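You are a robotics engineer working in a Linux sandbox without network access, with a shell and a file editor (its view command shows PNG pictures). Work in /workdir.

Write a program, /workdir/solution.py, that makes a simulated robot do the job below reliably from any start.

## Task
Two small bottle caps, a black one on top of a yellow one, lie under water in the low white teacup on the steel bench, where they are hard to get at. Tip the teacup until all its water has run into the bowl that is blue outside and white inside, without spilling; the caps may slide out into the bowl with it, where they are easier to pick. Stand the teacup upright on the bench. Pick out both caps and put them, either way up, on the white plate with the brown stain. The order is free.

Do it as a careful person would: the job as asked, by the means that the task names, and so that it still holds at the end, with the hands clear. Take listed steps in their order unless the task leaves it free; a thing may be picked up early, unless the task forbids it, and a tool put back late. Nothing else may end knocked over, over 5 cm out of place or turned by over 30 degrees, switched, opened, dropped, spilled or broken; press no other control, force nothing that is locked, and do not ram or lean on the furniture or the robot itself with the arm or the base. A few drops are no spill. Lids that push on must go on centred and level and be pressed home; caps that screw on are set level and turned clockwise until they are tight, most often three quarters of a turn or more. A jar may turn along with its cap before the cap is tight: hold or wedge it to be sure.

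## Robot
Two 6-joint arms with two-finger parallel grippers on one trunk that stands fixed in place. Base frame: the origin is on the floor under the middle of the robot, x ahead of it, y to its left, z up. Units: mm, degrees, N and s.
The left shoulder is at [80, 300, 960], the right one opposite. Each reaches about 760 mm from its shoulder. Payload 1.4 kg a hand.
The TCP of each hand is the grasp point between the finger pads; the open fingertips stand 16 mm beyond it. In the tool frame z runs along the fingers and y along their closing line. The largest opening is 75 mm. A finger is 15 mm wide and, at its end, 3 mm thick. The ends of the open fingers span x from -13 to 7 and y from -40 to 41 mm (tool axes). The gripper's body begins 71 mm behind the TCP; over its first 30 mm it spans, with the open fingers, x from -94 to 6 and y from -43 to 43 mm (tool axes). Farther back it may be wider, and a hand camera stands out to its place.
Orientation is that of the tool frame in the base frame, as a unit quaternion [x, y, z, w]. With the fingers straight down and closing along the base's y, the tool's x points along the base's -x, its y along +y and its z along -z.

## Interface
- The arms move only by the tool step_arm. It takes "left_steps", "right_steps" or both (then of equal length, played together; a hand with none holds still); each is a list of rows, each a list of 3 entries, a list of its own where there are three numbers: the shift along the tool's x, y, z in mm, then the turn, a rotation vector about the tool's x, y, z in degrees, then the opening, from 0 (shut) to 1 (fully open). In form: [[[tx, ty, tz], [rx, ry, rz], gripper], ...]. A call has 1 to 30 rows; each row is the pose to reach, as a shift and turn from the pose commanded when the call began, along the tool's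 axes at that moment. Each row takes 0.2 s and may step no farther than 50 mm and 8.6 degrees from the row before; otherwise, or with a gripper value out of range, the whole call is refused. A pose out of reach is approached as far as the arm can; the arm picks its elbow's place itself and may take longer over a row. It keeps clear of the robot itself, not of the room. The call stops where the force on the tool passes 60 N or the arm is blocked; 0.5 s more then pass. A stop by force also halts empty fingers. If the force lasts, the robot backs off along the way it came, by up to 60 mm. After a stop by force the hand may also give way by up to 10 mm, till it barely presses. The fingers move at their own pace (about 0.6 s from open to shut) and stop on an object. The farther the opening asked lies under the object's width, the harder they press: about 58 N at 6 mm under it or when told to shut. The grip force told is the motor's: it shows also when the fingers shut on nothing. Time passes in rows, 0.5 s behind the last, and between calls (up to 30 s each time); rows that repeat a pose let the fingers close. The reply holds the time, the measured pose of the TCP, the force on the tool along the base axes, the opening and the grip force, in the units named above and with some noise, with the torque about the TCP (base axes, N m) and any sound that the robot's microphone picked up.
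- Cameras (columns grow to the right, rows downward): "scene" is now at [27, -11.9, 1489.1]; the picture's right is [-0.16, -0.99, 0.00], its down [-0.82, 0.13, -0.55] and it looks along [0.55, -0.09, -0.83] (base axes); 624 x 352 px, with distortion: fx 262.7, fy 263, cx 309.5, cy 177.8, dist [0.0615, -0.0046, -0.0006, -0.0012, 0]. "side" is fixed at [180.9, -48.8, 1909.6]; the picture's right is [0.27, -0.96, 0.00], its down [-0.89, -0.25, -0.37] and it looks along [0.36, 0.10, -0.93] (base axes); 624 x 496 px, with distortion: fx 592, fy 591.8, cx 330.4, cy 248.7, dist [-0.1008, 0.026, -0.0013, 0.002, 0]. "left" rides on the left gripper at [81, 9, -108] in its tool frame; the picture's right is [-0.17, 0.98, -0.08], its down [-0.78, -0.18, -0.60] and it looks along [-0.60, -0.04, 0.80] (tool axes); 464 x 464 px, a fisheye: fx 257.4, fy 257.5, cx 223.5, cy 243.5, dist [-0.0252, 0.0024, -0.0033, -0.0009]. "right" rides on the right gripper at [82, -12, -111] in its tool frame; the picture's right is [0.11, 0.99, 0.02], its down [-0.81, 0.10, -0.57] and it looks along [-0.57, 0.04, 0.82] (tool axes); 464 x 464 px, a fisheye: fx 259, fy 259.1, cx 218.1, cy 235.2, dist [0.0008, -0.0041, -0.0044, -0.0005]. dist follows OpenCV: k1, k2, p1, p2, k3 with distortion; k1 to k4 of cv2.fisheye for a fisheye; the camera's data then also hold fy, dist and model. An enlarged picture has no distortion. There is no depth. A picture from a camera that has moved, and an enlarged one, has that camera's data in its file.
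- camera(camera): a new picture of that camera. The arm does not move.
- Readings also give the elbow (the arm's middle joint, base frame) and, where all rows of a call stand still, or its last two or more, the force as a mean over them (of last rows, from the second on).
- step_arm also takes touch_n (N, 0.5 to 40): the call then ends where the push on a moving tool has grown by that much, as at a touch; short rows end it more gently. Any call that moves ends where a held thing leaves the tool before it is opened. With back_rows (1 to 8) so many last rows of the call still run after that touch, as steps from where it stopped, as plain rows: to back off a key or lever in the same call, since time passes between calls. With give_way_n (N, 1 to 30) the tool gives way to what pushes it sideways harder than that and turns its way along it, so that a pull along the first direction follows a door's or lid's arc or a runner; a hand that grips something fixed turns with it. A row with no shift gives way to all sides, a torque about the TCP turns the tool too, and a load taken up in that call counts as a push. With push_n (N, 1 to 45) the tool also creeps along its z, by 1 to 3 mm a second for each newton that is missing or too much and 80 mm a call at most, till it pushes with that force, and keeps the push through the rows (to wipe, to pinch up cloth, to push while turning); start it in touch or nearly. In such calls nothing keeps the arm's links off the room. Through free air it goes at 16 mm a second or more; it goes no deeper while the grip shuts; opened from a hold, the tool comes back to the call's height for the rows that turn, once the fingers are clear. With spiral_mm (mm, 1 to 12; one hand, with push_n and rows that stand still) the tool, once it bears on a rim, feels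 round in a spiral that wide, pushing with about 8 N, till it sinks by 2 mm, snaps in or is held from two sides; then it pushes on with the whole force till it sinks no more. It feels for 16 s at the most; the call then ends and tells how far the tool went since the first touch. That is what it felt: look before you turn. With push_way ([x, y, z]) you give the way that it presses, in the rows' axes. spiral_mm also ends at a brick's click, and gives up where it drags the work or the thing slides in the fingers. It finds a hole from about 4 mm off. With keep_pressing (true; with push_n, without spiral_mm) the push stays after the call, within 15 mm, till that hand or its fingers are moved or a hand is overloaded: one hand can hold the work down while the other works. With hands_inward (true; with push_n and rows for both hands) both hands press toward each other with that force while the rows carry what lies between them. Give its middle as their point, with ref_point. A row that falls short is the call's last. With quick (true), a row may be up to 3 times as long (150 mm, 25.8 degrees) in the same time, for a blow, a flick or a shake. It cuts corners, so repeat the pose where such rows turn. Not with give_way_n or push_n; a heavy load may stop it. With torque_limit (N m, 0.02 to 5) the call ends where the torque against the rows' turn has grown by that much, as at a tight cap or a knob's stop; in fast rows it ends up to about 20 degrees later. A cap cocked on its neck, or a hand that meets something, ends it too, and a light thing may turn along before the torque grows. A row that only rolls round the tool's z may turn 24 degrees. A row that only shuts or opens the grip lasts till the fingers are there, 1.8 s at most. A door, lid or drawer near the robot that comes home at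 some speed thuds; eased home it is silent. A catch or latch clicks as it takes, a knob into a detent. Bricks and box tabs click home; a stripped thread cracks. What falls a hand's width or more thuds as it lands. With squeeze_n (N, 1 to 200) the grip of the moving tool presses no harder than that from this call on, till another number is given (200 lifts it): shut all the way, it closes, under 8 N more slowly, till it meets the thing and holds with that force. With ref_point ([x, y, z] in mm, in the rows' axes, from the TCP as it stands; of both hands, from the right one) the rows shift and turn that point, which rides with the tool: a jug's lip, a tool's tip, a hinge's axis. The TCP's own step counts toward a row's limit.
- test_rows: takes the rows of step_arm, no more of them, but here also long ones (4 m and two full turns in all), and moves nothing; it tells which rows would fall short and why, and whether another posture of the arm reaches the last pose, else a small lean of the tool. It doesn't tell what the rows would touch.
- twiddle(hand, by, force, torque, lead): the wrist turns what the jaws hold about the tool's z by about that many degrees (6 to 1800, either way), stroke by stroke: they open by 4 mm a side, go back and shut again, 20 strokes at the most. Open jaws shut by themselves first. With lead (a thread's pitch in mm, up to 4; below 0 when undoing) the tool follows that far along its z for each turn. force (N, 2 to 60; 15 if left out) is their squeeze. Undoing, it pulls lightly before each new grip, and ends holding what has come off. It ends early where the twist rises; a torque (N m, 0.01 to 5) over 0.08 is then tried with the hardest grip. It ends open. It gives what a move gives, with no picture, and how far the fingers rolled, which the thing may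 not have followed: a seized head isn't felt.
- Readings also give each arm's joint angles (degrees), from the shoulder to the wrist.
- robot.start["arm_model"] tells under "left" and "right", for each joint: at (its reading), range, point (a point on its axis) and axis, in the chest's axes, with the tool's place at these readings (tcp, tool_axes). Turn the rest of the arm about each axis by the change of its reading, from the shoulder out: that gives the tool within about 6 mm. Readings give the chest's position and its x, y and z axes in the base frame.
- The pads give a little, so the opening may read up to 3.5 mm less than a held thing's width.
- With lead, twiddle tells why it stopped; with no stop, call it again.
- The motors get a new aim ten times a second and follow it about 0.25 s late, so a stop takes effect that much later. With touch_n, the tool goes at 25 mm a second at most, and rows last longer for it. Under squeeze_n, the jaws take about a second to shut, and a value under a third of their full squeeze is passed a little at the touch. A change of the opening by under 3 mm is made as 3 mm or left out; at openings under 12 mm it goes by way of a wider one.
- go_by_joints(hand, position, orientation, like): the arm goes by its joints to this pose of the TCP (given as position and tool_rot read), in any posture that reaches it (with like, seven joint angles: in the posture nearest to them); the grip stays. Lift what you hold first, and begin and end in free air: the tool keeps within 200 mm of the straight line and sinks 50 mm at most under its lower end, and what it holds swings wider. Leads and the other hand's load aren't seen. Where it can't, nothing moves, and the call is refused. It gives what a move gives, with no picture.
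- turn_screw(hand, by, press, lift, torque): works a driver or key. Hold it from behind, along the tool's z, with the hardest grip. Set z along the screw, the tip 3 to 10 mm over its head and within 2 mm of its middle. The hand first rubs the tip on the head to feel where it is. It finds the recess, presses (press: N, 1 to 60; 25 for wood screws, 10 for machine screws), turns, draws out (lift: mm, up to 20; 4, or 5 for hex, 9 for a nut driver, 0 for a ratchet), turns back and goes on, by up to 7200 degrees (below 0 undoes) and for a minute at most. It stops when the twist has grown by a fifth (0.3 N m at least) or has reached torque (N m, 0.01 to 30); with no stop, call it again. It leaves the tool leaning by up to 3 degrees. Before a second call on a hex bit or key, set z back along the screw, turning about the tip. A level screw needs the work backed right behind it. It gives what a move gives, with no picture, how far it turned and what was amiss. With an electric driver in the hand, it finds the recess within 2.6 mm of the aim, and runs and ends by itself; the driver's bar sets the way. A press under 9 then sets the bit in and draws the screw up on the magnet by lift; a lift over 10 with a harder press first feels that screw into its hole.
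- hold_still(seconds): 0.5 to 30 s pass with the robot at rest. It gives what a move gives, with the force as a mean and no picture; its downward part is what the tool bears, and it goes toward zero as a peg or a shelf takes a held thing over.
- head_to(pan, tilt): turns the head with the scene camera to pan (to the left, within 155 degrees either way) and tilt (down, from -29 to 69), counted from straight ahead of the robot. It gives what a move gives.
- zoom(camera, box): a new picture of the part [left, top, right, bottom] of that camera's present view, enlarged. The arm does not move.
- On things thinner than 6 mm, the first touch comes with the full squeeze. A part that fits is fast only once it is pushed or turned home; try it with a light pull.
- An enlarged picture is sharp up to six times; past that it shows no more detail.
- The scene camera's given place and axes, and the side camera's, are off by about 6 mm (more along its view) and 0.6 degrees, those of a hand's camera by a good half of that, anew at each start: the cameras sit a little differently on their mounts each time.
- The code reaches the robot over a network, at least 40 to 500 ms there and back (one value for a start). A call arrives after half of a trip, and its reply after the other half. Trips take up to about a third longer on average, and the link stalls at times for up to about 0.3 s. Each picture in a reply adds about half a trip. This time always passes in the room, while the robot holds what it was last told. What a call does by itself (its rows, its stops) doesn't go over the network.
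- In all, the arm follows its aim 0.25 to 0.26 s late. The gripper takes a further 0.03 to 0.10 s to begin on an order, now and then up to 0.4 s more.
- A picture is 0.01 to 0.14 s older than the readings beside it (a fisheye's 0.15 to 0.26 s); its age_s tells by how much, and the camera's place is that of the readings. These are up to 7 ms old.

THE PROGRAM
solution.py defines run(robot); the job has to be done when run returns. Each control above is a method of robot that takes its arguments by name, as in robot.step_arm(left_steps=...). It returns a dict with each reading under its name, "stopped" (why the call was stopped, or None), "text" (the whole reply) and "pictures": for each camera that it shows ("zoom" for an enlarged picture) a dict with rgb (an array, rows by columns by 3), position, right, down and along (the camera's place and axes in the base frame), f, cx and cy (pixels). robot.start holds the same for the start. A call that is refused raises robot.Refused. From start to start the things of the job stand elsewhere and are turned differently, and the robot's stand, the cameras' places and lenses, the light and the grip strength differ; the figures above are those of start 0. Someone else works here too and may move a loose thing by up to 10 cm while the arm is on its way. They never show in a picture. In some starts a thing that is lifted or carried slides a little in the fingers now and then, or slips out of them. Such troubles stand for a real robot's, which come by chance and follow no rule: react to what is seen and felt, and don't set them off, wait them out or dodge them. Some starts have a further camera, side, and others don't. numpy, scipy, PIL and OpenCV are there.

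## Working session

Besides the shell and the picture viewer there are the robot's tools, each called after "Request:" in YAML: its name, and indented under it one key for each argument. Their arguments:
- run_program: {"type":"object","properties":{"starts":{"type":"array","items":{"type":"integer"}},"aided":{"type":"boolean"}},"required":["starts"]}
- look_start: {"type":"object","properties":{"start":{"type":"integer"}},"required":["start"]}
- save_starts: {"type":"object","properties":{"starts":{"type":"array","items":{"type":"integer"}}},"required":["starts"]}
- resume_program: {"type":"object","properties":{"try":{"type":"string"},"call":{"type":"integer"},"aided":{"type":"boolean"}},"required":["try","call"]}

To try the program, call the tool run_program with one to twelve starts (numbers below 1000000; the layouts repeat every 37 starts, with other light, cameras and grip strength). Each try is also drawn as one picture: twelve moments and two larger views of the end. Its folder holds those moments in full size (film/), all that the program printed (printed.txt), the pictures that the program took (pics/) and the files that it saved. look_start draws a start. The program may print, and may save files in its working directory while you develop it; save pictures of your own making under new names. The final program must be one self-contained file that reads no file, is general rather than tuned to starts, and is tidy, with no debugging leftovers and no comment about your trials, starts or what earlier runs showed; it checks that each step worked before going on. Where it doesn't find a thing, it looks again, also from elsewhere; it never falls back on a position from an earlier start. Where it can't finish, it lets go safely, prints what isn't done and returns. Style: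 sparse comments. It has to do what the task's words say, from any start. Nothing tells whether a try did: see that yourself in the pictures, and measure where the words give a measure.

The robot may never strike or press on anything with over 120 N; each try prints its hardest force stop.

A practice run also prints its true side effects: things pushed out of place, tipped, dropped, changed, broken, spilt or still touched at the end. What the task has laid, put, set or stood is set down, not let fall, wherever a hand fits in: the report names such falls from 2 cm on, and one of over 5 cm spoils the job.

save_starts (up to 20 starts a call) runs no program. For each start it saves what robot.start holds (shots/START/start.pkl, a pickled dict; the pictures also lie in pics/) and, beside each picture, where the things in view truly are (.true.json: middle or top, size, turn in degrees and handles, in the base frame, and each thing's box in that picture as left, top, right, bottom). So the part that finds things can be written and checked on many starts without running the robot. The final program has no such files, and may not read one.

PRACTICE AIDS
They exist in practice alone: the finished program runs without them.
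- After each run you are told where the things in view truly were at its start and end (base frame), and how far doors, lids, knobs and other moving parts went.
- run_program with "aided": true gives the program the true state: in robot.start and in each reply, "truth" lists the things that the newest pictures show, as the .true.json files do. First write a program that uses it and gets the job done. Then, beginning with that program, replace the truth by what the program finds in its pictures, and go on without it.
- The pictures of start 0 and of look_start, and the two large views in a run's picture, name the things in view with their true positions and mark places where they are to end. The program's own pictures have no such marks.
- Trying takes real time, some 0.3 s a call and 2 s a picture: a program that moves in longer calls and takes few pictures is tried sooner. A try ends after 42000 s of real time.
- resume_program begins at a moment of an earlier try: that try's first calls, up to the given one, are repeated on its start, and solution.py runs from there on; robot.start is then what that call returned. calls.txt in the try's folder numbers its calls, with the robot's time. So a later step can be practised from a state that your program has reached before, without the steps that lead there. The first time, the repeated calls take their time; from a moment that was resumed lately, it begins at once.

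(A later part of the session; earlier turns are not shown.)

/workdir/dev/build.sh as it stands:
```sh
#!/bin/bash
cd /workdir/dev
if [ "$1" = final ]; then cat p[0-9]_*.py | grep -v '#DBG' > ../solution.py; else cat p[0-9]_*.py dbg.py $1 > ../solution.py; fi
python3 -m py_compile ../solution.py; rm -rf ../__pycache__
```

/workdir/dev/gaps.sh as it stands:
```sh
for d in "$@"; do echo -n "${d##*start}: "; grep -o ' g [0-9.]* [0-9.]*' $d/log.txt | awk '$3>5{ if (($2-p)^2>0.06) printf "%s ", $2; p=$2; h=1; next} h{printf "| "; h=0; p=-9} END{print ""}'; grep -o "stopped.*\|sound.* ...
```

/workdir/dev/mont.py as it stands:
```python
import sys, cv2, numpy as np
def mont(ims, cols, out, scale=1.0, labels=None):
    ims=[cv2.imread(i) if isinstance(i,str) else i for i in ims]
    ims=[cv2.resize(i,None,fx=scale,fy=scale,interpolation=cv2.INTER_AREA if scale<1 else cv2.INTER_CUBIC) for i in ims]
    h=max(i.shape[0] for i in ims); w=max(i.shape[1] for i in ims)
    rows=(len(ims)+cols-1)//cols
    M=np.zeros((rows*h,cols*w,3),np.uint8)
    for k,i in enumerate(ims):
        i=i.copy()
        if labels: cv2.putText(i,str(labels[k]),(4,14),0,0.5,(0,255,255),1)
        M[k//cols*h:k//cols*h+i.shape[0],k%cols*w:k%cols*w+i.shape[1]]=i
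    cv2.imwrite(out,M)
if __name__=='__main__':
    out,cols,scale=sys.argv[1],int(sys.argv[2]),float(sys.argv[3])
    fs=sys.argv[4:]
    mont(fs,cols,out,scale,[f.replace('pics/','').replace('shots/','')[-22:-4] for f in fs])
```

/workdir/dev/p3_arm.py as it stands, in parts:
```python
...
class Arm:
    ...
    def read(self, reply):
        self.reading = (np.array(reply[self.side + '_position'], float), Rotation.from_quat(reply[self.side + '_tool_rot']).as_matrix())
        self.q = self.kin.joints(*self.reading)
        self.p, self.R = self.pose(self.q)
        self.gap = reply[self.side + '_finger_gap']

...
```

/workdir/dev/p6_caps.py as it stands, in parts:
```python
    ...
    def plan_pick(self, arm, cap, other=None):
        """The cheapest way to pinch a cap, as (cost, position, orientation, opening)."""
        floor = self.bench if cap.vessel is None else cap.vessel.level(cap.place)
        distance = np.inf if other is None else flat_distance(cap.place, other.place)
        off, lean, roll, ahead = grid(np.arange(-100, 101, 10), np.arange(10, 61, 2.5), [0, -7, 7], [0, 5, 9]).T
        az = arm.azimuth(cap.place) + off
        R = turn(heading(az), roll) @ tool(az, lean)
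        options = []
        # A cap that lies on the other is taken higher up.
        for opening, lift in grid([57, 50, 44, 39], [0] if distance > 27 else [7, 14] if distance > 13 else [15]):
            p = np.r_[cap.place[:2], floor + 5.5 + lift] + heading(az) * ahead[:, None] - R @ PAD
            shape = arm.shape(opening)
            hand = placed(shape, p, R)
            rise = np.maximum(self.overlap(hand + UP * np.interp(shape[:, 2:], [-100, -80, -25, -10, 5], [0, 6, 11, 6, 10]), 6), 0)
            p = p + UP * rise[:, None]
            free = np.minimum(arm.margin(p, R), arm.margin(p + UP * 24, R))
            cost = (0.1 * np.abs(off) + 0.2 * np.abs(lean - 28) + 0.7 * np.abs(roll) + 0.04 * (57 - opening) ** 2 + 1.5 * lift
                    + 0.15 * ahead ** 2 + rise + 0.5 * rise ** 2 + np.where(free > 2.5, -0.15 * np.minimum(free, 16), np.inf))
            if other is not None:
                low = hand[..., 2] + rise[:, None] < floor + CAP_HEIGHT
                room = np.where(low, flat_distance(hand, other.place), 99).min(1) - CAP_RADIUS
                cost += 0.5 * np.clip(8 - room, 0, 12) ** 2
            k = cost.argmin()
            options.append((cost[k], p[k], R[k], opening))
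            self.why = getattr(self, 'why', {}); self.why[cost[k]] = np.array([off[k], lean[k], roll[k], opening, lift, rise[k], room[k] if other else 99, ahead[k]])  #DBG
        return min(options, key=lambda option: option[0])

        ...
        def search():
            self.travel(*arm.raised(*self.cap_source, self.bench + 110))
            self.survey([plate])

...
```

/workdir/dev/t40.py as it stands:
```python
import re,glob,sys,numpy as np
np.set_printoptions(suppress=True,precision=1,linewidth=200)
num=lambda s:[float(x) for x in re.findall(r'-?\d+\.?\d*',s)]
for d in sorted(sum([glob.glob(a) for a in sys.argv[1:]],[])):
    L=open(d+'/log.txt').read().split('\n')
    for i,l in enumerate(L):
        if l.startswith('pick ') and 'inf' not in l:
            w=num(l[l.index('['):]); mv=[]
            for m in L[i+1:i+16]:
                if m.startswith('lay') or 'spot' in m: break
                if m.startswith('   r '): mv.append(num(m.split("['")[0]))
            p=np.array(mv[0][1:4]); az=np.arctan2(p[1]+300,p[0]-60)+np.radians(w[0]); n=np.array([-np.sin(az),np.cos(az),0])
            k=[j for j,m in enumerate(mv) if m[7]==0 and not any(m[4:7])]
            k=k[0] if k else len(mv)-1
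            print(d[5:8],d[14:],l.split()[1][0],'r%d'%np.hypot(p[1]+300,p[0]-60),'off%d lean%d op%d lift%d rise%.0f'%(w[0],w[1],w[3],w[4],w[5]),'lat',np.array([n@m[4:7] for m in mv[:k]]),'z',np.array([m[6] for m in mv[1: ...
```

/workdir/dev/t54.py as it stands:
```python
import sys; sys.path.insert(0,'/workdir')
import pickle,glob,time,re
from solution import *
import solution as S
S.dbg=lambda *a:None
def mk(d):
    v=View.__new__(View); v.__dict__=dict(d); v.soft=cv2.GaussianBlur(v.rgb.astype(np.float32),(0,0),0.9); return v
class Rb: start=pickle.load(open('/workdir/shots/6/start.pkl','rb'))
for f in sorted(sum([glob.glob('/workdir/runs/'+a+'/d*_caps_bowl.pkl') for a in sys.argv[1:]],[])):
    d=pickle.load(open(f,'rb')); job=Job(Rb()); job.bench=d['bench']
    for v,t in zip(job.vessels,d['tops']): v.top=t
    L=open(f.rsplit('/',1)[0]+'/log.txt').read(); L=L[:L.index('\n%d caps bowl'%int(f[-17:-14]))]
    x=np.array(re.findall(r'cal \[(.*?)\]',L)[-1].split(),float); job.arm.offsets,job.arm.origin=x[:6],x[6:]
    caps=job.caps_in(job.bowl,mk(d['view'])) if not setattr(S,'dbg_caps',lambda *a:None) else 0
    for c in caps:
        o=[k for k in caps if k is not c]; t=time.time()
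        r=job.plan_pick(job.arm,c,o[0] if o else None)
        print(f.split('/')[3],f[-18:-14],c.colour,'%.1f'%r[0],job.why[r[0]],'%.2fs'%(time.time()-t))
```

```bash
cd /workdir && python3 - <<'E'
import re,glob,numpy as np
num=lambda s:[float(x) for x in re.findall(r'-?\d+\.?\d*',s)]
A=[]
for d in sorted(glob.glob('runs/0[123]*')):
    if d[5:8] not in('016','019','023','024','025','030','031'): continue
    try: L=open(d+'/log.txt').read()
    except: continue
    m=re.search(r'caps bowl (.*)',L); pl=re.findall(r'plan (.*)',L[:m.start()]) if m else 0
    if not m or not pl: continue
    b=num(re.search(r'spot bowl [\d.]+ \[(.*?)\]',L).group(1)); az=np.arctan2(b[1]+300,b[0]-60); r=np.hypot(b[1]+300,b[0]-60)
    pl=num(pl[-1]); out=[]
    for c in re.findall(r'\[(.*?)\]',m.group(1)):
        x,y=num(c); out+= [x*np.cos(az)+y*np.sin(az), -x*np.sin(az)+y*np.cos(az)]
    A.append((r,d[14:],round(pl[5]-np.degrees(az)),pl[6],np.round(out)))
for a in sorted(A): print(int(a[0]),*a[1:])
E
```

```text
321 132 -106 120.0 [-16.  12.]
328 206 -109 120.0 [ 8. 13.]
330 123 -106 120.0 [ -7. -10.  23.   5.]
331 136 -104 120.0 [-17.  -0.  22.  12.]
342 210 -108 120.0 [  8.  26.  -3. -14.]
355 121 -103 120.0 [ 11.  13.  -3. -11.]
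413 119 -98 120.0 [-1. -9. 17. 17.]
424 122 -99 120.0 [ -7. -20.  -1.   3.]
425 113 -99 120.0 [ -3. -14. -13. -29.]
425 212 -100 120.0 [13. 23.  4. -9.]
426 138 -96 120.0 [ -1. -25.  12.  12.]
437 140 -94 120.0 [ -1.  30. -11. -11.]
437 140 -94 120.0 [  4. -11.]
438 141 -100 120.0 [-19.  -7.   3.  18.]
440 144 -99 120.0 [ -7. -19.]
455 214 -99 120.0 [ -6.  26.   1. -13.]
468 131 -97 120.0 [ -3.  -8. -12. -23.]
473 125 -97 120.0 [-17. -24.  14.  -6.]
476 137 -99 120.0 [ -5. -14.   0. -33.]
477 205 -96 120.0 [-18. -11.   7.  15.]
479 207 -93 120.0 [-20.  -3.   8.  15.]
485 126 -91 120.0 [-16.   9.  10. -13.]
490 211 -99 120.0 [ 13. -12. -12.  -4.]
493 133 -93 120.0 [ 11.  13.  -4. -14.]
494 200 -95 120.0 [-4. 27. -1. -6.]
494 142 -97 120.0 [ 16. -23.   3.  11.]
495 142 -96 120.0 [  1. -15.]
498 146 -94 120.0 [ -7.  20.  -1. -12.]
500 143 -95 120.0 [ 12.  23. -13.   5.]
509 201 -96 120.0 [ 10. -18. -20. -22.]
516 114 -93 120.0 [ 29. -10.  -4. -11.]
519 130 -93 120.0 [  4. -11.]
521 127 -97 120.0 [-11.  -7.  11.  16.]
523 204 -94 120.0 [-10.  19.   0. -13.]
524 208 -92 120.0 [-16.  26.   0.  -4.]
530 135 -96 120.0 [ -7.  18.  -1. -13.]
531 129 -88 120.0 [ -8.  15.  -7. -18.]
533 134 -93 120.0 [-19.   2.   9.  18.]
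534 209 -90 120.0 [ 14. -12.   0. -23.]
539 147 -96 120.0 [ 18.   7.  -7. -14.]
540 203 -93 120.0 [ -2. -12.]
540 202 -94 120.0 [ 11.  25.  -1. -12.]
544 128 -94 120.0 [ -7. -10.  -0.  21.]
558 139 -84 120.0 [ -1. -19.  14.   1.]
558 124 -88 120.0 [  3. -20.  10.  11.]
558 139 -84 120.0 [-9. -3.  7.  4.]
562 118 -86 120.0 [ 19. -25.  -5.   1.]
566 176 -86 120.0 [-21.   6.   5. -15.]
571 213 -86 120.0 [ 4. -4.]
571 145 -85 115.0 [-11. -11.  17.  -9.]
586 120 -85 115.0 [ -1. -22.  -9.   9.]
643 154 -121 120.0 [-15. -17.  -9.  16.]
644 154 -133 120.0 [-4.  3.]
648 117 -128 120.0 [ -5.  31. -11.  -3.]
654 191 -132 120.0 [-10.  22.   9.  -4.]
```

```bash
cd /workdir/dev && sed -i 's/np.arange(10, 61, 2.5), \[0, -7, 7\], \[0, 5, 9\]/np.arange(10, 61, 2.5), [0, -6, 6, -12, 12], [0, 7]/' p6_caps.py && ./build.sh && python3 t54.py '031_start154' '031_start191' 030_start154 016_start117
```

```text
016_start117 d010 yellow 133.3 [ 0.  40.   0.  39.   0.  14.5 83.5  0. ] 0.45s
016_start117 d010 black 154.1 [10.  50.  12.  39.   0.  14.7  9.3  7. ] 0.40s
016_start117 d016 yellow 130.9 [10.  40.  -6.  39.   0.  13.1  2.9  0. ] 0.40s
016_start117 d016 black 78.4 [20.  50.  12.  39.   0.   8.1  5.6  7. ] 0.40s
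016_start117 d023 black 52.7 [20.  50.  12.  39.   0.   6.2 99.   0. ] 0.33s
030_start154 d014 black 69.5 [ 0.  42.5  0.  44.   0.  10.1 99.   0. ] 0.33s
030_start154 d023 yellow 35.3 [-10.   42.5  12.   39.    0.    2.1  99.    7. ] 0.33s
031_start154 d014 yellow 125.1 [20.  47.5 12.  39.   0.  10.1  0.3  7. ] 0.40s
031_start154 d014 black 142.8 [-10.   42.5 -12.   44.    0.    8.5 -10.1   7. ] 0.41s
031_start154 d022 yellow 81.7 [20.  47.5 12.  39.   0.   7.2  2.7  7. ] 0.41s
031_start154 d022 black 136.9 [  0.   42.5 -12.   39.    0.    9.2  -2.6   7. ] 0.41s
031_start154 d030 yellow 107.2 [20.  47.5 12.  39.   0.   7.4 -0.8  7. ] 0.40s
031_start154 d030 black 117.4 [  0.   40.  -12.   39.    0.    8.6  -1.9   0. ] 0.41s
031_start154 d038 yellow 100.5 [20.  47.5 12.  39.   0.   7.2 -0.1  7. ] 0.40s
031_start154 d038 black 144.9 [  0.   42.5 -12.   44.    0.    9.   -7.5   7. ] 0.41s
031_start154 d046 yellow 80.0 [-20.   40.   12.   39.    0.    2.2  -1.3   7. ] 0.41s
031_start154 d046 black 100.6 [ 10.   40.  -12.   39.    0.    7.3  -0.4   7. ] 0.41s
031_start191 d014 yellow 14.5 [-20.   47.5   0.   50.    0.    0.   10.9   7. ] 0.42s
031_start191 d014 black 137.1 [-10.   40.   12.   39.    0.    7.3  -4.6   7. ] 0.42s
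031_start191 d023 black 80.9 [10.  42.5 12.  39.   0.   9.  99.   7. ] 0.34s
031_start191 d031 black 101.1 [10.  42.5 12.  39.   0.  10.8 99.   7. ] 0.34s
031_start191 d039 black 66.7 [10.  40.   0.  39.   0.   8.5 99.   7. ] 0.34s
031_start191 d047 black 87.4 [-20.   45.  -12.   39.    0.    9.4  99.    7. ] 0.35s
```

```bash
cd /workdir/dev && sed -i 's/\[0, -6, 6, -12, 12\], \[0, 7\]/[0, -7, 7], [0, 6]/' p6_caps.py && ./build.sh
```

```text
(no output)
```

Request:
run_program:
  starts: [228,265,302,339,215,216,217,218,219,220,221,222]

```text
start 228: the program ran to its end; ended at 234 s after 116 calls; force stops 0; side effects: none; picture: runs/032_start228/film.png
truly, at the start (base frame, mm): used teacup middle [574.0, -70.0, 877.0], turned -85.0 degrees; used bowl middle [705.0, -223.0, 880.0], turned -159.0 degrees; steel bench top top [744.0, 380.0, 846.0], turned -85.0 degrees; drink bottle cap middle [573.0, -58.0, 872.0], turned -85.0 degrees; used plate middle [569.0, 107.0, 856.0], turned 0.0 degrees; steel bench drawer middle [575.0, 364.0, 704.0], slid to 0.0 (shut 0.0, open 605.0); used paper cup middle [706.0, 366.0, 875.0], turned -119.0 degrees; used fork middle [451.0, 714.0, 857.0], turned -85.0 degrees; used teaspoon middle [520.0, 720.0, 853.0], turned -85.0 degrees; water bottle middle [726.0, 602.0, 952.0], turned 18.0 degrees
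truly, at the end (base frame, mm): used teacup middle [576.0, -72.0, 877.0], turned -90.0 degrees; used bowl middle [705.0, -223.0, 880.0], turned -159.0 degrees; steel bench top top [744.0, 380.0, 846.0], turned -85.0 degrees; drink bottle cap middle [565.0, 152.0, 858.0], turned 146.0 degrees; used plate middle [570.0, 109.0, 856.0], turned -2.0 degrees; lid middle [571.0, 104.0, 859.0], turned 140.0 degrees; used fork middle [451.0, 714.0, 857.0], turned -85.0 degrees; used teaspoon middle [520.0, 720.0, 853.0], turned -85.0 degrees; dish brush middle [382.0, 908.0, 866.0], turned -85.0 degrees
truly, parts that move: steel bench drawer slides from 0 (shut) to 605 (open) mm: 0 at the start, 0 to 0 on the way, 0 at the end; dryer start button slides from 0 (shut) to 4 (open) mm: -0 at the start, -0 to -0 on the way, -0 at the end

start 265: the program ran to its end; ended at 195 s after 102 calls; force stops 0; side effects: none; picture: runs/032_start265/film.png
truly, at the start (base frame, mm): used teacup middle [574.0, -70.0, 877.0], turned -85.0 degrees; used bowl middle [705.0, -223.0, 880.0], turned -159.0 degrees; steel bench top top [744.0, 380.0, 846.0], turned -85.0 degrees; drink bottle cap middle [573.0, -58.0, 872.0], turned -85.0 degrees; used plate middle [569.0, 107.0, 856.0], turned 0.0 degrees; steel bench drawer middle [575.0, 364.0, 704.0], slid to 0.0 (shut 0.0, open 605.0); used paper cup middle [706.0, 366.0, 875.0], turned -119.0 degrees; used fork middle [451.0, 714.0, 857.0], turned -85.0 degrees; used teaspoon middle [520.0, 720.0, 853.0], turned -85.0 degrees; water bottle middle [726.0, 602.0, 952.0], turned 18.0 degrees
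truly, at the end (base frame, mm): used teacup middle [582.0, -67.0, 877.0], turned -73.0 degrees; used bowl middle [705.0, -223.0, 880.0], turned -159.0 degrees; steel bench top top [744.0, 380.0, 846.0], turned -85.0 degrees; drink bottle cap middle [538.0, 115.0, 858.0], turned -167.0 degrees; used plate middle [576.0, 106.0, 856.0], turned 2.0 degrees; lid middle [590.0, 79.0, 859.0], turned 99.0 degrees; used fork middle [451.0, 714.0, 857.0], turned -85.0 degrees; used teaspoon middle [520.0, 720.0, 853.0], turned -85.0 degrees; dish brush middle [382.0, 908.0, 866.0], turned -85.0 degrees
truly, parts that move: steel bench drawer slides from 0 (shut) to 605 (open) mm: 0 at the start, 0 to 0 on the way, 0 at the end

start 302: the program ran to its end; ended at 197 s after 97 calls; force stops 0; side effects: none; picture: runs/032_start302/film.png
truly, at the start (base frame, mm): used teacup middle [574.0, -70.0, 877.0], turned -85.0 degrees; used bowl middle [705.0, -223.0, 880.0], turned -159.0 degrees; steel bench top top [744.0, 380.0, 846.0], turned -85.0 degrees; drink bottle cap middle [573.0, -58.0, 872.0], turned -85.0 degrees; used plate middle [569.0, 107.0, 856.0], turned 0.0 degrees; steel bench drawer middle [575.0, 364.0, 704.0], slid to 0.0 (shut 0.0, open 605.0); used paper cup middle [706.0, 366.0, 875.0], turned -119.0 degrees; used fork middle [451.0, 714.0, 857.0], turned -85.0 degrees; used teaspoon middle [520.0, 720.0, 853.0], turned -85.0 degrees; water bottle middle [726.0, 602.0, 952.0], turned 18.0 degrees
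truly, at the end (base frame, mm): used teacup middle [575.0, -71.0, 877.0], turned -86.0 degrees; used bowl middle [706.0, -224.0, 880.0], turned -159.0 degrees; steel bench top top [744.0, 380.0, 846.0], turned -85.0 degrees; drink bottle cap middle [550.0, 126.0, 858.0], turned -157.0 degrees; used plate middle [571.0, 109.0, 856.0], turned -1.0 degrees; lid middle [586.0, 86.0, 859.0], turned -166.0 degrees; used fork middle [451.0, 714.0, 857.0], turned -85.0 degrees; used teaspoon middle [520.0, 720.0, 853.0], turned -85.0 degrees; dish brush middle [382.0, 908.0, 866.0], turned -85.0 degrees
truly, parts that move: steel bench drawer slides from 0 (shut) to 605 (open) mm: 0 at the start, 0 to 0 on the way, 0 at the end; dryer start button slides from 0 (shut) to 4 (open) mm: -0 at the start, -0 to -0 on the way, -0 at the end

start 339: the program ran to its end; ended at 283 s after 136 calls; force stops 0; side effects: none; picture: runs/032_start339/film.png
truly, at the start (base frame, mm): used teacup middle [574.0, -70.0, 877.0], turned -85.0 degrees; used bowl middle [705.0, -223.0, 880.0], turned -159.0 degrees; steel bench top top [744.0, 380.0, 846.0], turned -85.0 degrees; drink bottle cap middle [573.0, -58.0, 872.0], turned -85.0 degrees; used plate middle [569.0, 107.0, 856.0], turned 0.0 degrees; steel bench drawer middle [575.0, 364.0, 704.0], slid to 0.0 (shut 0.0, open 605.0); used paper cup middle [706.0, 366.0, 875.0], turned -119.0 degrees; used fork middle [451.0, 714.0, 857.0], turned -85.0 degrees; used teaspoon middle [520.0, 720.0, 853.0], turned -85.0 degrees
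truly, at the end (base frame, mm): used teacup middle [571.0, -69.0, 877.0], turned -88.0 degrees; used bowl middle [708.0, -222.0, 880.0], turned -159.0 degrees; steel bench top top [744.0, 380.0, 846.0], turned -85.0 degrees; drink bottle cap middle [518.0, 104.0, 858.0], turned 60.0 degrees; used plate middle [572.0, 105.0, 856.0], turned 2.0 degrees; lid middle [585.0, 83.0, 859.0], turned 129.0 degrees; used fork middle [451.0, 714.0, 857.0], turned -85.0 degrees; used teaspoon middle [520.0, 720.0, 853.0], turned -85.0 degrees; dish brush middle [382.0, 908.0, 866.0], turned -85.0 degrees
truly, parts that move: steel bench drawer slides from 0 (shut) to 605 (open) mm: 0 at the start, 0 to 0 on the way, 0 at the end; dryer start button slides from 0 (shut) to 4 (open) mm: -0 at the start, -0 to -0 on the way, -0 at the end

start 215: the program ran to its end; ended at 207 s after 93 calls; force stops 0; side effects: none; picture: runs/032_start215/film.png
truly, at the start (base frame, mm): used teacup middle [495.0, -200.0, 877.0], turned -89.0 degrees; used bowl middle [505.0, -373.0, 880.0], turned 114.0 degrees; steel bench top top [699.0, 235.0, 846.0], turned -89.0 degrees; drink bottle cap middle [495.0, -188.0, 872.0], turned -89.0 degrees; used plate middle [605.0, 115.0, 856.0], turned -107.0 degrees; steel bench drawer middle [529.0, 232.0, 705.0], slid to 0.0 (shut 0.0, open 605.0); used paper cup middle [643.0, 347.0, 876.0], turned -29.0 degrees; used fork middle [432.0, 591.0, 857.0], turned -89.0 degrees; used teaspoon middle [502.0, 592.0, 853.0], turned -89.0 degrees; bread crumb middle [606.0, 554.0, 850.0], turned 35.0 degrees; bread crumb middle [610.0, 616.0, 849.0], turned -54.0 degrees; bread crumb middle [623.0, 644.0, 850.0], turned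 38.0 degrees; pump bottle of dish soap middle [784.0, 457.0, 915.0], turned -89.0 degrees; pump bottle of dish soap pump middle [784.0, 466.0, 1005.0], slid to -0.0 (shut 0.0, open 13.0)
truly, at the end (base frame, mm): used teacup middle [478.0, -203.0, 877.0], turned -115.0 degrees; used bowl middle [513.0, -374.0, 880.0], turned 115.0 degrees; steel bench top top [699.0, 235.0, 846.0], turned -89.0 degrees; drink bottle cap middle [613.0, 132.0, 858.0], turned 6.0 degrees; used plate middle [604.0, 118.0, 856.0], turned -107.0 degrees; lid middle [573.0, 74.0, 859.0], turned -45.0 degrees; used fork middle [432.0, 591.0, 857.0], turned -89.0 degrees; dish brush middle [378.0, 790.0, 866.0], turned -89.0 degrees; used teaspoon middle [502.0, 592.0, 853.0], turned -89.0 degrees; sponge middle [498.0, 792.0, 863.0]; bread crumb middle [606.0, 554.0, 850.0], turned 35.0 degrees; bread crumb middle [610.0, 616.0, 849.0], turned -54.0 degrees
truly, parts that move: steel bench drawer slides from 0 (shut) to 605 (open) mm: 0 at the start, 0 to 0 on the way, 0 at the end; pump bottle of dish soap pump slides from 0 (shut) to 13 (open) mm: -0 at the start, -0 to -0 on the way, -0 at the end

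start 216: the program ran to its end; ended at 204 s after 92 calls; force stops 0; side effects: none; picture: runs/032_start216/film.png
truly, at the start (base frame, mm): used teacup middle [489.0, -106.0, 883.0], turned -83.0 degrees; used bowl middle [552.0, -358.0, 886.0], turned -64.0 degrees; steel bench top top [649.0, 348.0, 852.0], turned -83.0 degrees; drink bottle cap middle [488.0, -94.0, 878.0], turned -83.0 degrees; used plate middle [524.0, 167.0, 862.0], turned -160.0 degrees; used paper cup middle [533.0, 412.0, 882.0], turned -94.0 degrees; steel bench drawer middle [481.0, 328.0, 711.0], slid to 0.0 (shut 0.0, open 605.0); used fork middle [348.0, 675.0, 863.0], turned -83.0 degrees; water bottle middle [605.0, 603.0, 959.0], turned 151.0 degrees; used teaspoon middle [453.0, 695.0, 859.0], turned -120.0 degrees; return tray middle [809.0, 292.0, 863.0], turned -61.0 degrees; pump bottle of dish soap middle [712.0, 577.0, 921.0], turned -83.0 degrees; bread crumb middle [535.0, 697.0, 856.0], turned -17.0 degrees; used mug middle [810.0, 447.0, 904.0], turned -41.0 degrees; bread crumb middle [522.0, 718.0, 855.0], turned -48.0 degrees; pump bottle of dish soap pump middle [711.0, 587.0, 1011.0], slid to -0.0 (shut 0.0, open 13.0)
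truly, at the end (base frame, mm): used teacup middle [488.0, -107.0, 883.0], turned -88.0 degrees; used bowl middle [552.0, -358.0, 886.0], turned -64.0 degrees; steel bench top top [649.0, 348.0, 852.0], turned -83.0 degrees; drink bottle cap middle [524.0, 132.0, 864.0], turned -61.0 degrees; used plate middle [524.0, 167.0, 862.0], turned -160.0 degrees; lid middle [509.0, 190.0, 865.0], turned 137.0 degrees; used fork middle [348.0, 675.0, 863.0], turned -83.0 degrees; used teaspoon middle [453.0, 695.0, 859.0], turned -120.0 degrees; used paper cup middle [533.0, 412.0, 882.0], turned -94.0 degrees; dish brush middle [275.0, 868.0, 872.0], turned -83.0 degrees; water bottle middle [605.0, 603.0, 959.0], turned 151.0 degrees; bread crumb middle [535.0, 697.0, 856.0], turned -17.0 degrees; bread crumb middle [522.0, 718.0, 855.0], turned -48.0 degrees; bread crumb middle [538.0, 723.0, 855.0], turned 39.0 degrees; bread crumb middle [533.0, 747.0, 856.0], turned 44.0 degrees; sponge middle [394.0, 882.0, 869.0]
truly, parts that move: steel bench drawer slides from 0 (shut) to 605 (open) mm: 0 at the start, 0 to 0 on the way, 0 at the end; pump bottle of dish soap pump slides from 0 (shut) to 13 (open) mm: -0 at the start, -0 to -0 on the way, -0 at the end

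start 217: the program ran to its end; ended at 202 s after 93 calls; force stops 0; side effects: none; picture: runs/032_start217/film.png
truly, at the start (base frame, mm): used teacup middle [570.0, -133.0, 875.0], turned -85.0 degrees; used bowl middle [554.0, -361.0, 878.0], turned 166.0 degrees; steel bench top top [739.0, 317.0, 844.0], turned -85.0 degrees; drink bottle cap middle [569.0, -121.0, 870.0], turned -85.0 degrees; used plate middle [585.0, 176.0, 854.0], turned -84.0 degrees; steel bench drawer middle [570.0, 301.0, 702.0], slid to 0.0 (shut 0.0, open 605.0); used paper cup middle [666.0, 406.0, 873.0], turned -56.0 degrees; used fork middle [445.0, 650.0, 855.0], turned -85.0 degrees; used teaspoon middle [526.0, 690.0, 851.0], turned -121.0 degrees; bread crumb middle [653.0, 605.0, 847.0], turned 75.0 degrees; bread crumb middle [632.0, 669.0, 847.0], turned -18.0 degrees; bread crumb middle [620.0, 689.0, 847.0], turned -49.0 degrees
truly, at the end (base frame, mm): used teacup middle [580.0, -134.0, 875.0], turned -76.0 degrees; used bowl middle [557.0, -363.0, 878.0], turned 167.0 degrees; steel bench top top [739.0, 317.0, 844.0], turned -85.0 degrees; drink bottle cap middle [546.0, 176.0, 856.0], turned 135.0 degrees; used plate middle [586.0, 177.0, 854.0], turned -83.0 degrees; lid middle [588.0, 137.0, 857.0], turned -135.0 degrees; used fork middle [445.0, 650.0, 855.0], turned -85.0 degrees; used teaspoon middle [526.0, 690.0, 851.0], turned -121.0 degrees; dish brush middle [376.0, 845.0, 864.0], turned -85.0 degrees
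truly, parts that move: steel bench drawer slides from 0 (shut) to 605 (open) mm: 0 at the start, 0 to 0 on the way, 0 at the end

start 218: the program ran to its end; ended at 195 s after 98 calls; force stops 0; side effects: none; picture: runs/032_start218/film.png
truly, at the start (base frame, mm): used teacup middle [520.0, -103.0, 888.0], turned -93.0 degrees; used bowl middle [511.0, -321.0, 891.0], turned -39.0 degrees; steel bench top top [751.0, 318.0, 857.0], turned -93.0 degrees; drink bottle cap middle [521.0, -91.0, 883.0], turned -93.0 degrees; used plate middle [514.0, 137.0, 867.0], turned 165.0 degrees; steel bench drawer middle [582.0, 326.0, 716.0], slid to 0.0 (shut 0.0, open 605.0); used paper cup middle [702.0, 328.0, 886.0], turned -61.0 degrees; used fork middle [507.0, 690.0, 868.0], turned -93.0 degrees; bread crumb middle [656.0, 654.0, 860.0], turned 22.0 degrees
truly, at the end (base frame, mm): used teacup middle [519.0, -104.0, 888.0], turned -100.0 degrees; used bowl middle [510.0, -322.0, 891.0], turned -37.0 degrees; steel bench top top [751.0, 318.0, 857.0], turned -93.0 degrees; drink bottle cap middle [489.0, 164.0, 869.0], turned -153.0 degrees; used plate middle [518.0, 132.0, 867.0], turned 166.0 degrees; used fork middle [507.0, 690.0, 868.0], turned -93.0 degrees; dish brush middle [466.0, 892.0, 877.0], turned -93.0 degrees
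truly, parts that move: steel bench drawer slides from 0 (shut) to 605 (open) mm: 0 at the start, 0 to 0 on the way, 0 at the end

start 219: the program ran to its end; ended at 201 s after 95 calls; force stops 0; side effects: none; picture: runs/032_start219/film.png
truly, at the start (base frame, mm): used teacup middle [599.0, -63.0, 888.0], turned -86.0 degrees; used bowl middle [639.0, -287.0, 891.0], turned -39.0 degrees; steel bench top top [781.0, 381.0, 857.0], turned -86.0 degrees; drink bottle cap middle [598.0, -51.0, 883.0], turned -86.0 degrees; used plate middle [592.0, 218.0, 867.0], turned -32.0 degrees; steel bench drawer middle [612.0, 371.0, 716.0], slid to 0.0 (shut 0.0, open 605.0); used paper cup middle [713.0, 492.0, 887.0], turned -52.0 degrees; used fork middle [465.0, 733.0, 868.0], turned -105.0 degrees; used teaspoon middle [580.0, 696.0, 864.0], turned -63.0 degrees
truly, at the end (base frame, mm): used teacup middle [594.0, -63.0, 888.0], turned -97.0 degrees; used bowl middle [639.0, -287.0, 891.0], turned -39.0 degrees; steel bench top top [781.0, 381.0, 857.0], turned -86.0 degrees; drink bottle cap middle [543.0, 209.0, 870.0], turned -152.0 degrees; used plate middle [594.0, 219.0, 867.0], turned -31.0 degrees; lid middle [593.0, 178.0, 870.0], turned -102.0 degrees; used fork middle [465.0, 733.0, 868.0], turned -105.0 degrees; used teaspoon middle [580.0, 696.0, 864.0], turned -63.0 degrees
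truly, parts that move: steel bench drawer slides from 0 (shut) to 605 (open) mm: 0 at the start, 0 to 0 on the way, 0 at the end

start 220: the program ran to its end; ended at 186 s after 92 calls; force stops 0; side effects: none; picture: runs/032_start220/film.png
truly, at the start (base frame, mm): used teacup middle [539.0, -89.0, 883.0], turned -88.0 degrees; used bowl middle [557.0, -312.0, 886.0], turned 56.0 degrees; steel bench top top [735.0, 350.0, 852.0], turned -88.0 degrees; drink bottle cap middle [539.0, -77.0, 878.0], turned -88.0 degrees; used plate middle [563.0, 168.0, 862.0], turned 145.0 degrees; used paper cup middle [625.0, 372.0, 881.0], turned -140.0 degrees; steel bench drawer middle [566.0, 344.0, 710.0], slid to 0.0 (shut 0.0, open 605.0); used fork middle [439.0, 663.0, 863.0], turned -119.0 degrees; used teaspoon middle [547.0, 651.0, 859.0], turned -87.0 degrees; bread crumb middle [615.0, 686.0, 855.0], turned 96.0 degrees
truly, at the end (base frame, mm): used teacup middle [535.0, -88.0, 883.0], turned -99.0 degrees; used bowl middle [557.0, -312.0, 886.0], turned 56.0 degrees; steel bench top top [735.0, 350.0, 852.0], turned -88.0 degrees; drink bottle cap middle [569.0, 140.0, 864.0], turned -37.0 degrees; used plate middle [564.0, 169.0, 862.0], turned 145.0 degrees; used fork middle [439.0, 663.0, 863.0], turned -119.0 degrees; used teaspoon middle [547.0, 651.0, 859.0], turned -87.0 degrees; dish brush middle [406.0, 899.0, 872.0], turned -88.0 degrees
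truly, parts that move: steel bench drawer slides from 0 (shut) to 605 (open) mm: 0 at the start, 0 to 0 on the way, 0 at the end

start 221: the program ran to its end; ended at 217 s after 93 calls; force stops 0; side effects: none; picture: runs/032_start221/film.png
truly, at the start (base frame, mm): used teacup middle [491.0, -114.0, 874.0], turned -92.0 degrees; used bowl middle [593.0, -356.0, 877.0], turned -74.0 degrees; steel bench top top [715.0, 312.0, 843.0], turned -92.0 degrees; drink bottle cap middle [492.0, -102.0, 869.0], turned -92.0 degrees; used plate middle [435.0, 99.0, 853.0], turned 172.0 degrees; steel bench drawer middle [545.0, 316.0, 701.0], slid to 0.0 (shut 0.0, open 605.0); used paper cup middle [636.0, 388.0, 872.0], turned -144.0 degrees; used fork middle [464.0, 679.0, 854.0], turned -92.0 degrees; used teaspoon middle [534.0, 677.0, 850.0], turned -92.0 degrees; bread crumb middle [614.0, 649.0, 846.0], turned 99.0 degrees
truly, at the end (base frame, mm): used teacup middle [488.0, -112.0, 874.0], turned -99.0 degrees; used bowl middle [594.0, -357.0, 877.0], turned -74.0 degrees; steel bench top top [715.0, 312.0, 843.0], turned -92.0 degrees; drink bottle cap middle [449.0, 74.0, 855.0], turned -145.0 degrees; used plate middle [435.0, 99.0, 853.0], turned 172.0 degrees; lid middle [423.0, 127.0, 855.0], turned 155.0 degrees; used fork middle [464.0, 679.0, 854.0], turned -92.0 degrees; used teaspoon middle [534.0, 677.0, 850.0], turned -92.0 degrees; dish brush middle [420.0, 880.0, 862.0], turned -92.0 degrees; bread crumb middle [614.0, 649.0, 846.0], turned 99.0 degrees
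truly, parts that move: steel bench drawer slides from 0 (shut) to 605 (open) mm: 0 at the start, 0 to 0 on the way, 0 at the end; dryer start button slides from 0 (shut) to 4 (open) mm: -0 at the start, -0 to -0 on the way, -0 at the end

start 222: the program ran to its end; ended at 227 s after 100 calls; force stops 0; side effects: none; picture: runs/032_start222/film.png
truly, at the start (base frame, mm): used teacup middle [533.0, -52.0, 882.0], turned -84.0 degrees; used bowl middle [540.0, -223.0, 885.0], turned 98.0 degrees; steel bench top top [694.0, 401.0, 851.0], turned -84.0 degrees; drink bottle cap middle [531.0, -40.0, 877.0], turned -84.0 degrees; used plate middle [471.0, 267.0, 861.0], turned -48.0 degrees; steel bench drawer middle [526.0, 382.0, 709.0], slid to 0.0 (shut 0.0, open 605.0); used paper cup middle [599.0, 400.0, 880.0], turned -110.0 degrees; used teaspoon middle [472.0, 684.0, 858.0], turned -89.0 degrees; used fork middle [394.0, 730.0, 862.0], turned -84.0 degrees
truly, at the end (base frame, mm): used teacup middle [530.0, -52.0, 882.0], turned -89.0 degrees; used bowl middle [540.0, -224.0, 885.0], turned 98.0 degrees; steel bench top top [694.0, 401.0, 851.0], turned -84.0 degrees; drink bottle cap middle [432.0, 280.0, 863.0], turned 83.0 degrees; used plate middle [469.0, 271.0, 861.0], turned -49.0 degrees; used fork middle [394.0, 730.0, 862.0], turned -84.0 degrees; used teaspoon middle [472.0, 684.0, 858.0], turned -89.0 degrees; used paper cup middle [599.0, 400.0, 880.0], turned -110.0 degrees; dish brush middle [322.0, 923.0, 871.0], turned -84.0 degrees; bread crumb middle [584.0, 691.0, 854.0], turned 70.0 degrees; water bottle middle [640.0, 661.0, 958.0], turned 115.0 degrees
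truly, parts that move: steel bench drawer slides from 0 (shut) to 605 (open) mm: 0 at the start, 0 to 0 on the way, 0 at the end
```

```bash
cd /workdir; bash dev/gaps.sh runs/032_* && python3 dev/t40.py 'runs/032_*' && cat runs/032_*/printed.txt 2>/dev/null; python3 dev/mont.py /tmp/m.png 6 0.5 $(for d in runs/032_*; do ls $d/*caps_plate.jpg | tail -1; done)
```

```text
215: 6.3 | 32.3 | 0.0 | 30.2 | 
216: 6.5 | 29.6 | 31.1 | 
217: 6.4 5.0 4.2 | 31.4 | 0.0 | 30.1 | 
218: 6.2 | 12.8 | 0.0 | 29.8 | 
219: 6.8 | 30.8 | 0.0 | 29.8 | 
220: 6.6 | 29.7 | 30.9 | 0.0 
221: 6.7 6.4 | 29.2 | 0.0 | 30.8 | 0.0 
222: 7.3 6.9 | 12.5 | 0.0 | 30.0 | 
228: 6.7 6.3 | 31.1 | 0.0 | 29.2 29.6 29.2 | 
265: 6.4 5.2 | 30.4 | 0.0 | 30.0 | 
302: 6.5 6.1 | 30.8 | 0.0 | 30.4 | 0.0 
339: 6.8 6.5 | 0.0 | 0.0 | 31.0 | 0.0 | 29.5 | 
032 215 y r462 off-80 lean27 op57 lift7 rise0 lat [1.2 0.3 1.1] z [1.3 1.5] q3 52.0 gap 32.3
032 215 b r455 off-80 lean27 op57 lift0 rise0 lat [-1.5  0.5  1.3  1.9] z [3.6 4.1 4.2] q3 59.0 gap 30.2
032 216 b r469 off-20 lean17 op50 lift0 rise2 lat [ 0.7 -1.5 -0. ] z [-3.6  2. ] q3 50.0 gap 29.6
032 216 y r501 off40 lean27 op50 lift0 rise0 lat [-0.1 -0.8  0.6] z [-3.6  0.7] q3 50.0 gap 31.1
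032 217 y r480 off0 lean27 op50 lift0 rise1 lat [1.  0.  0.1] z [3.6 2.9] q3 70.0 gap 31.4
032 217 b r511 off-30 lean27 op50 lift0 rise2 lat [ 0.1 -1.1  0.6  1.1] z [0.1 3.4 3.6] q3 50.0 gap 30.1
032 218 y r451 off-70 lean32 op44 lift7 rise0 lat [1.  0.2 3.7 3.8] z [-0.5  7.4  7.2] q3 53.0 gap 12.8
032 218 b r428 off30 lean22 op50 lift0 rise0 lat [-0.3  0.  -0.8] z [0.9 2.1] q3 75.0 gap 29.8
032 219 y r557 off0 lean30 op57 lift0 rise1 lat [ 0.5 -1.9 -0.   0.5] z [-5.2  4.9  3.6] q3 31.0 gap 30.8
032 219 b r583 off20 lean37 op50 lift0 rise2 lat [-0.8  0.7  0.2] z [-1.7  2.9] q3 34.0 gap 29.8
032 220 b r468 off-30 lean20 op50 lift0 rise0 lat [-0.1  0.   1.1] z [-1.4  2.8] q3 51.0 gap 29.7
032 220 y r488 off80 lean15 op44 lift0 rise3 lat [ 1.4  0.9 -0.2] z [0.8 0.9] q3 47.0 gap 30.9
032 221 b r517 off40 lean22 op50 lift0 rise0 lat [ 1.3  1.  -0.6 -0.8] z [1.7 6.8 6.8] q3 34.0 gap 29.2
032 221 y r535 off60 lean30 op50 lift0 rise1 lat [-1.2  1.1  0.5] z [-5.   2.7] q3 34.0 gap 30.8
032 222 y r499 off0 lean27 op57 lift15 rise0 lat [ 0.4  0.5 -1. ] z [-1.6 -0.3] q3 65.0 gap 12.5
032 222 b r494 off-80 lean27 op50 lift0 rise0 lat [-1.   0.2  2.1  2.6] z [2.6 3.3 2.4] q3 46.0 gap 30.0
032 228 y r627 off0 lean42 op44 lift15 rise0 lat [ 0.3  0.3 -1.1] z [-2.  -0.6] q3 29.0 gap 31.1
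032 228 b r626 off0 lean42 op39 lift0 rise15 lat [-0.5  2.5  0.5] z [ 6.9 -0.6] q3 29.0 gap 0.0
032 228 b r617 off0 lean40 op39 lift0 rise14 lat [ 0.9 -1.9  1.6] z [2.4 1.5] q3 30.0 gap 29.2
032 265 y r648 off-20 lean47 op39 lift0 rise6 lat [-3.5 -0.4  0.6] z [-2.  -0.5] q3 22.0 gap 30.4
032 265 b r634 off-20 lean40 op39 lift0 rise13 lat [-1.7 -0.1  0.5] z [ 2.9 -1.8] q3 28.0 gap 30.0
032 302 b r644 off0 lean42 op39 lift0 rise4 lat [-1.8 -0.3  0.6] z [0.8 0.2] q3 25.0 gap 30.8
032 302 y r657 off-20 lean47 op44 lift0 rise1 lat [ 0.   1.1 -0.3] z [6.5 2.5] q3 13.0 gap 30.4
032 339 b r654 off30 lean52 op39 lift0 rise7 lat [ 1.4 -0.  -1.3 -0.7] z [-0.2  7.5  7.5] q3 27.0 gap 0.0
032 339 b r645 off0 lean45 op44 lift0 rise6 lat [-1.3 -0.7 -0.2] z [3.  2.4] q3 29.0 gap 0.0
032 339 y r649 off0 lean47 op44 lift0 rise0 lat [0.4 0.4 0.9] z [-3.4  1.1] q3 38.0 gap 31.0
032 339 b r625 off0 lean40 op39 lift0 rise14 lat [-1.4  0.5 -0.8] z [-2.1 -0.6] q3 25.0 gap 29.5
```

View /tmp/m.png

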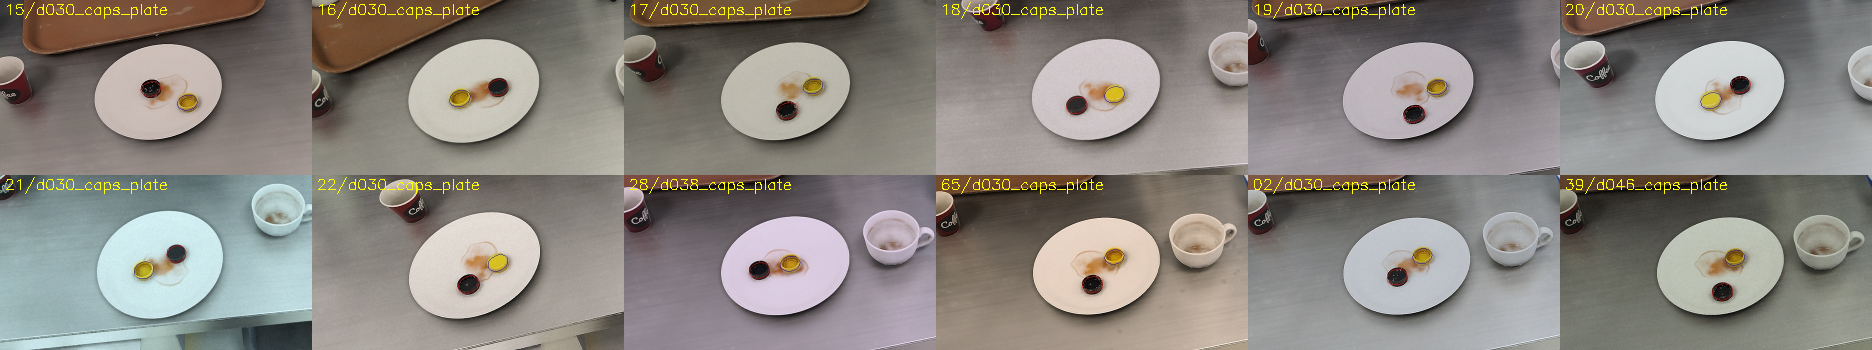

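```bash
cd /workdir && grep -v '^     cal\|mount' runs/032_start215/log.txt | cut -c1-150 | head -60; python3 dev/mont.py /tmp/m.png 4 0.7 runs/032_start215/*spot_teacup.jpg
```

```text
   r 4.2 [ 232 -521 1040] e [-0.3  0.   1.1] r0.5 F [ 1  1 -1] q [91 74 90  0] g 75.0 0.1 
   l 8.4 [ 232  521 1040] e [0.2 0.3 0.2] r0.5 F [2 1 2] q [91 74 89  0] g 75.0 0.1 
1 spot plate 1.0 [605.5 113.8 873.6] d  tilt [0. 0.]
2 spot bowl 0.96 [ 508.5 -373.4  923.8] d  tilt [0. 0.]
3 spot teacup 0.96 [ 494.6 -188.3  920.3] d  tilt [0. 0.]
   r 17.0 [ 540 -373 1008] e [-1.1 -1.   0.3] r0.2 F [ 2 -1  1] q [31 80 90  0] g 75.0 0.1 
4 sight bowl 1.0 [ 499.1 -367.   916.5] d [-11.2   7.8  -5.1] tilt [ 1.9 -2.5]
   r 20.8 [ 483 -152  973] e [-0.9 -0.5 -1.6] r0.3 F [4 1 2] q [115   9  95  -3] g 31.7 0.0 
5 sight teacup 0.99 [ 504.3 -191.5  910. ] d [ 5.9 -1.7 -5.6] tilt [ 0.2 -1.1]
   r 24.0 [ 486 -152  935] e [-0.   0.2 -1.1] r0.5 F [-1  1  1] q [119   0  94  -2] g 31.7 0.1 
   r 26.8 [ 486 -152  901] e [ 0.8  0.6 -0.1] r0.2 F [ 0 -2  0] q [123  -7  95  -2] g 31.7 0.1 
   r 29.1 [ 487 -152  901] e [0. 0. 0.] r0.0 F [ 0 -1  2] q [123  -7  95  -2] g 6.3 55.8 
   r 31.9 [ 487 -152  921] e [-2.   0.6 -5. ] r1.2 F [ 0 -1 -4] q [121  -2  95  -1] g 6.3 56.1 
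plan [19.1  1.  52. ] -26.9 [-108. -108.] 120.0
   r 38.0 [ 561 -306  993] e [-0.2  1.5  0.3] r0.7 F [-5 -2 -4] q [ 42  77 139  64] g 6.3 56.3 
6 sight bowl 0.99 [ 514.6 -379.9  924.8] d [ 4.8 -5.2  3.4] tilt [-2.3  2.7]
   r 41.9 [ 563 -310  998] e [ 0.5  0.6 -3.6] r0.5 F [ 7  2 -1] q [ 54  66 123  67] g 6.3 55.9 
   r 45.5 [ 559 -321 1011] e [-0.3 -0.  -0.3] r0.4 F [6 0 0] q [67 56 97 68] g 6.3 56.2 
   r 49.0 [ 552 -343 1007] e [ 0.3 -0.4  2.2] r0.5 F [ 7 -2  0] q [82 41 70 72] g 6.3 56.0 
   r 52.4 [ 543 -372 1005] e [-0.4  0.8 -1.5] r0.5 F [-1  1 -1] q [92 26 44 79] g 6.3 55.7 
   r 55.7 [ 533 -401 1003] e [-1.1 -0.5  0.2] r0.4 F [-4  3 -1] q [104  -7  21 104] g 6.3 55.5 
   r 64.5 [ 563 -310  995] e [-0.2 -0.8  3.6] r0.4 F [-7 -3 -4] q [ 38  79 142  66] g 6.3 55.7 
7 sight bowl 0.96 [ 512.  -376.1  921. ] d [ 0.5  2.4 -0.2] tilt [-0.1  1.2]
8 spot plate 1.0 [605.5 113.8 873.6] d [ 0.  0. -0.] tilt [0. 0.]
   r 73.2 [ 487 -152  925] e [ 1.1 -0.7  4.1] r0.7 F [ 3  2 -1] q [120  -1  98   0] g 6.1 56.3 
   r 75.7 [ 487 -152  908] e [-0.9  0.5  1.6] r0.5 F [1 0 1] q [123  -6  98   0] g 6.1 55.9 
   r 78.3 [ 487 -152  899] e [ 1.1 -0.6  2.8] r0.4 F [-1  0  3] q [123  -7  98   0] g 6.1 56.0 
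   r 80.3 [ 488 -153  901] e [0. 0. 0.] r0.0 F [-2  0  2] q [123  -7  97   0] g 26.0 0.0 
   r 83.0 [ 488 -153  966] e [-0.5 -0.5 -2.8] r0.0 F [-1  0 -3] q [115   6  97   0] g 26.0 0.2 
   r 88.2 [ 232 -521 1040] e [0.6 1.  1.9] r0.5 F [ 3 -1 -1] q [92 75 91  4] g 26.0 0.1 
9 spot plate 1.0 [605.6 113.8 873.6] d [ 0.1 -0.  -0.1] tilt [0. 0.]
10 spot bowl 0.96 [ 508.4 -373.4  923.8] d [-2.8  2.4  3. ] tilt [0. 0.]
11 spot teacup 0.97 [ 483.1 -192.7  919.8] d [-17.8  -2.9   6.5] tilt [0. 0.]
water 0.0
12 caps plate
   r 96.2 [ 540 -373 1008] e [-1.1 -1.8  0.4] r0.4 F [-3  0  0] q [31 82 91  4] g 26.0 0.1 
13 sight bowl 1.0 [ 506.8 -372.6  924.6] d [-3.4  2.2  2.9] tilt [-0.1 -1.8]
14 caps bowl yellow [  6.1 -22.5] full 0.89 cov 0.00; black [ -3.3 -34.7] full 0.27 cov 0.13;
pick yellow 19.42 [-80.   27.5   0.   57.    7.    0.    5.7   0. ]
   r 102.2 [ 514 -390  966] e [ 1.2  0.8 -1.7] r0.5 F [10 -1  3] q [ 52  81 118  88] g 57.1 0.1 
15 sight bowl 0.81 [ 509.9 -373.   919. ] d [ 2.2  0.5 -4.4] tilt [-0.4  1.1]
16 caps hover yellow [ -3.9 -35.1] full 1.30 cov 0.00;
moved [-10.  -12.6   0. ] shift [ 2.3  0.1 -3.7]
   r 105.5 [ 506 -390  907] e [ 0.3 -0.6  1.3] r0.4 F [-1  1  2] q [ 63  73 118  89] g 57.1 0.0 
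   r 108.1 [ 506 -390  883] e [1.1 1.5 1.5] r0.3 F [0 0 2] q [ 68  68 118  89] g 57.1 0.1 
   r 111.7 [ 506 -389  880] e [0. 0. 0.] r0.0 F [2 0 2] q [ 68  68 118  88] g 32.3 13.3 
   r 114.4 [ 506 -390  933] e [ 0.3 -0.2 -6.1] r0.4 F [4 0 0] q [ 58  79 118  88] g 32.3 12.6 
lay [ 10.6  15.  -27.   52.    0.   24.6   0. ]
   r 121.1 [603  78 954] e [-1.3  1.3  3.6] r0.3 F [5 2 2] q [43 26 88  2] g 32.3 12.3 
17 sight plate 1.0 [607.  115.8 875. ] d [1.4 2.  1.3] tilt [ 0.1 -0. ]
lay [ 10.6  15.  -27.   52.    0.   24.6   0. ]
   r 124.6 [603  79 893] e [1.6 1.2 8.3] r1.2 F [-4 -4  0] q [44 22 89  2] g 32.3 12.9 
   r 127.0 [603  79 877] e [-0.7 -0.2 -1.7] r0.3 F [2 0 2] q [46 20 89  1] g 32.3 12.2 
   r 128.9 [601  79 873] e [0. 0. 0.] r0.0 F [-5 -4  2] q [47 19 88  1] g 44.3 0.1 
   r 131.3 [601  79 913] e [ 1.1  0.3 -0.3] r0.1 F [ 0  1 -1] q [39 28 88  1] g 44.3 0.1 
   r 135.7 [603  80 916] e [0. 0. 0.] r0.0 F [-2 -2 -2] q [38 29 88  1] g 0.0 5.4 
   r 144.2 [ 232 -521 1040] e [-1.7  1.1 -0.4] r0.4 F [ 2 -3  2] q [93 75 91  4] g 0.0 5.4 
18 spot plate 1.0 [605.7 114.2 874. ] d [-0.5 -1.3 -0.5] tilt [0. 0.]
19 spot bowl 0.98 [ 508.4 -373.3  923.9] d [-1.7  0.1  4.2] tilt [0. 0.]
20 spot teacup 0.97 [ 483.1 -192.7  919.8] d [-3.3  1.3  4.2] tilt [0. 0.]
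```

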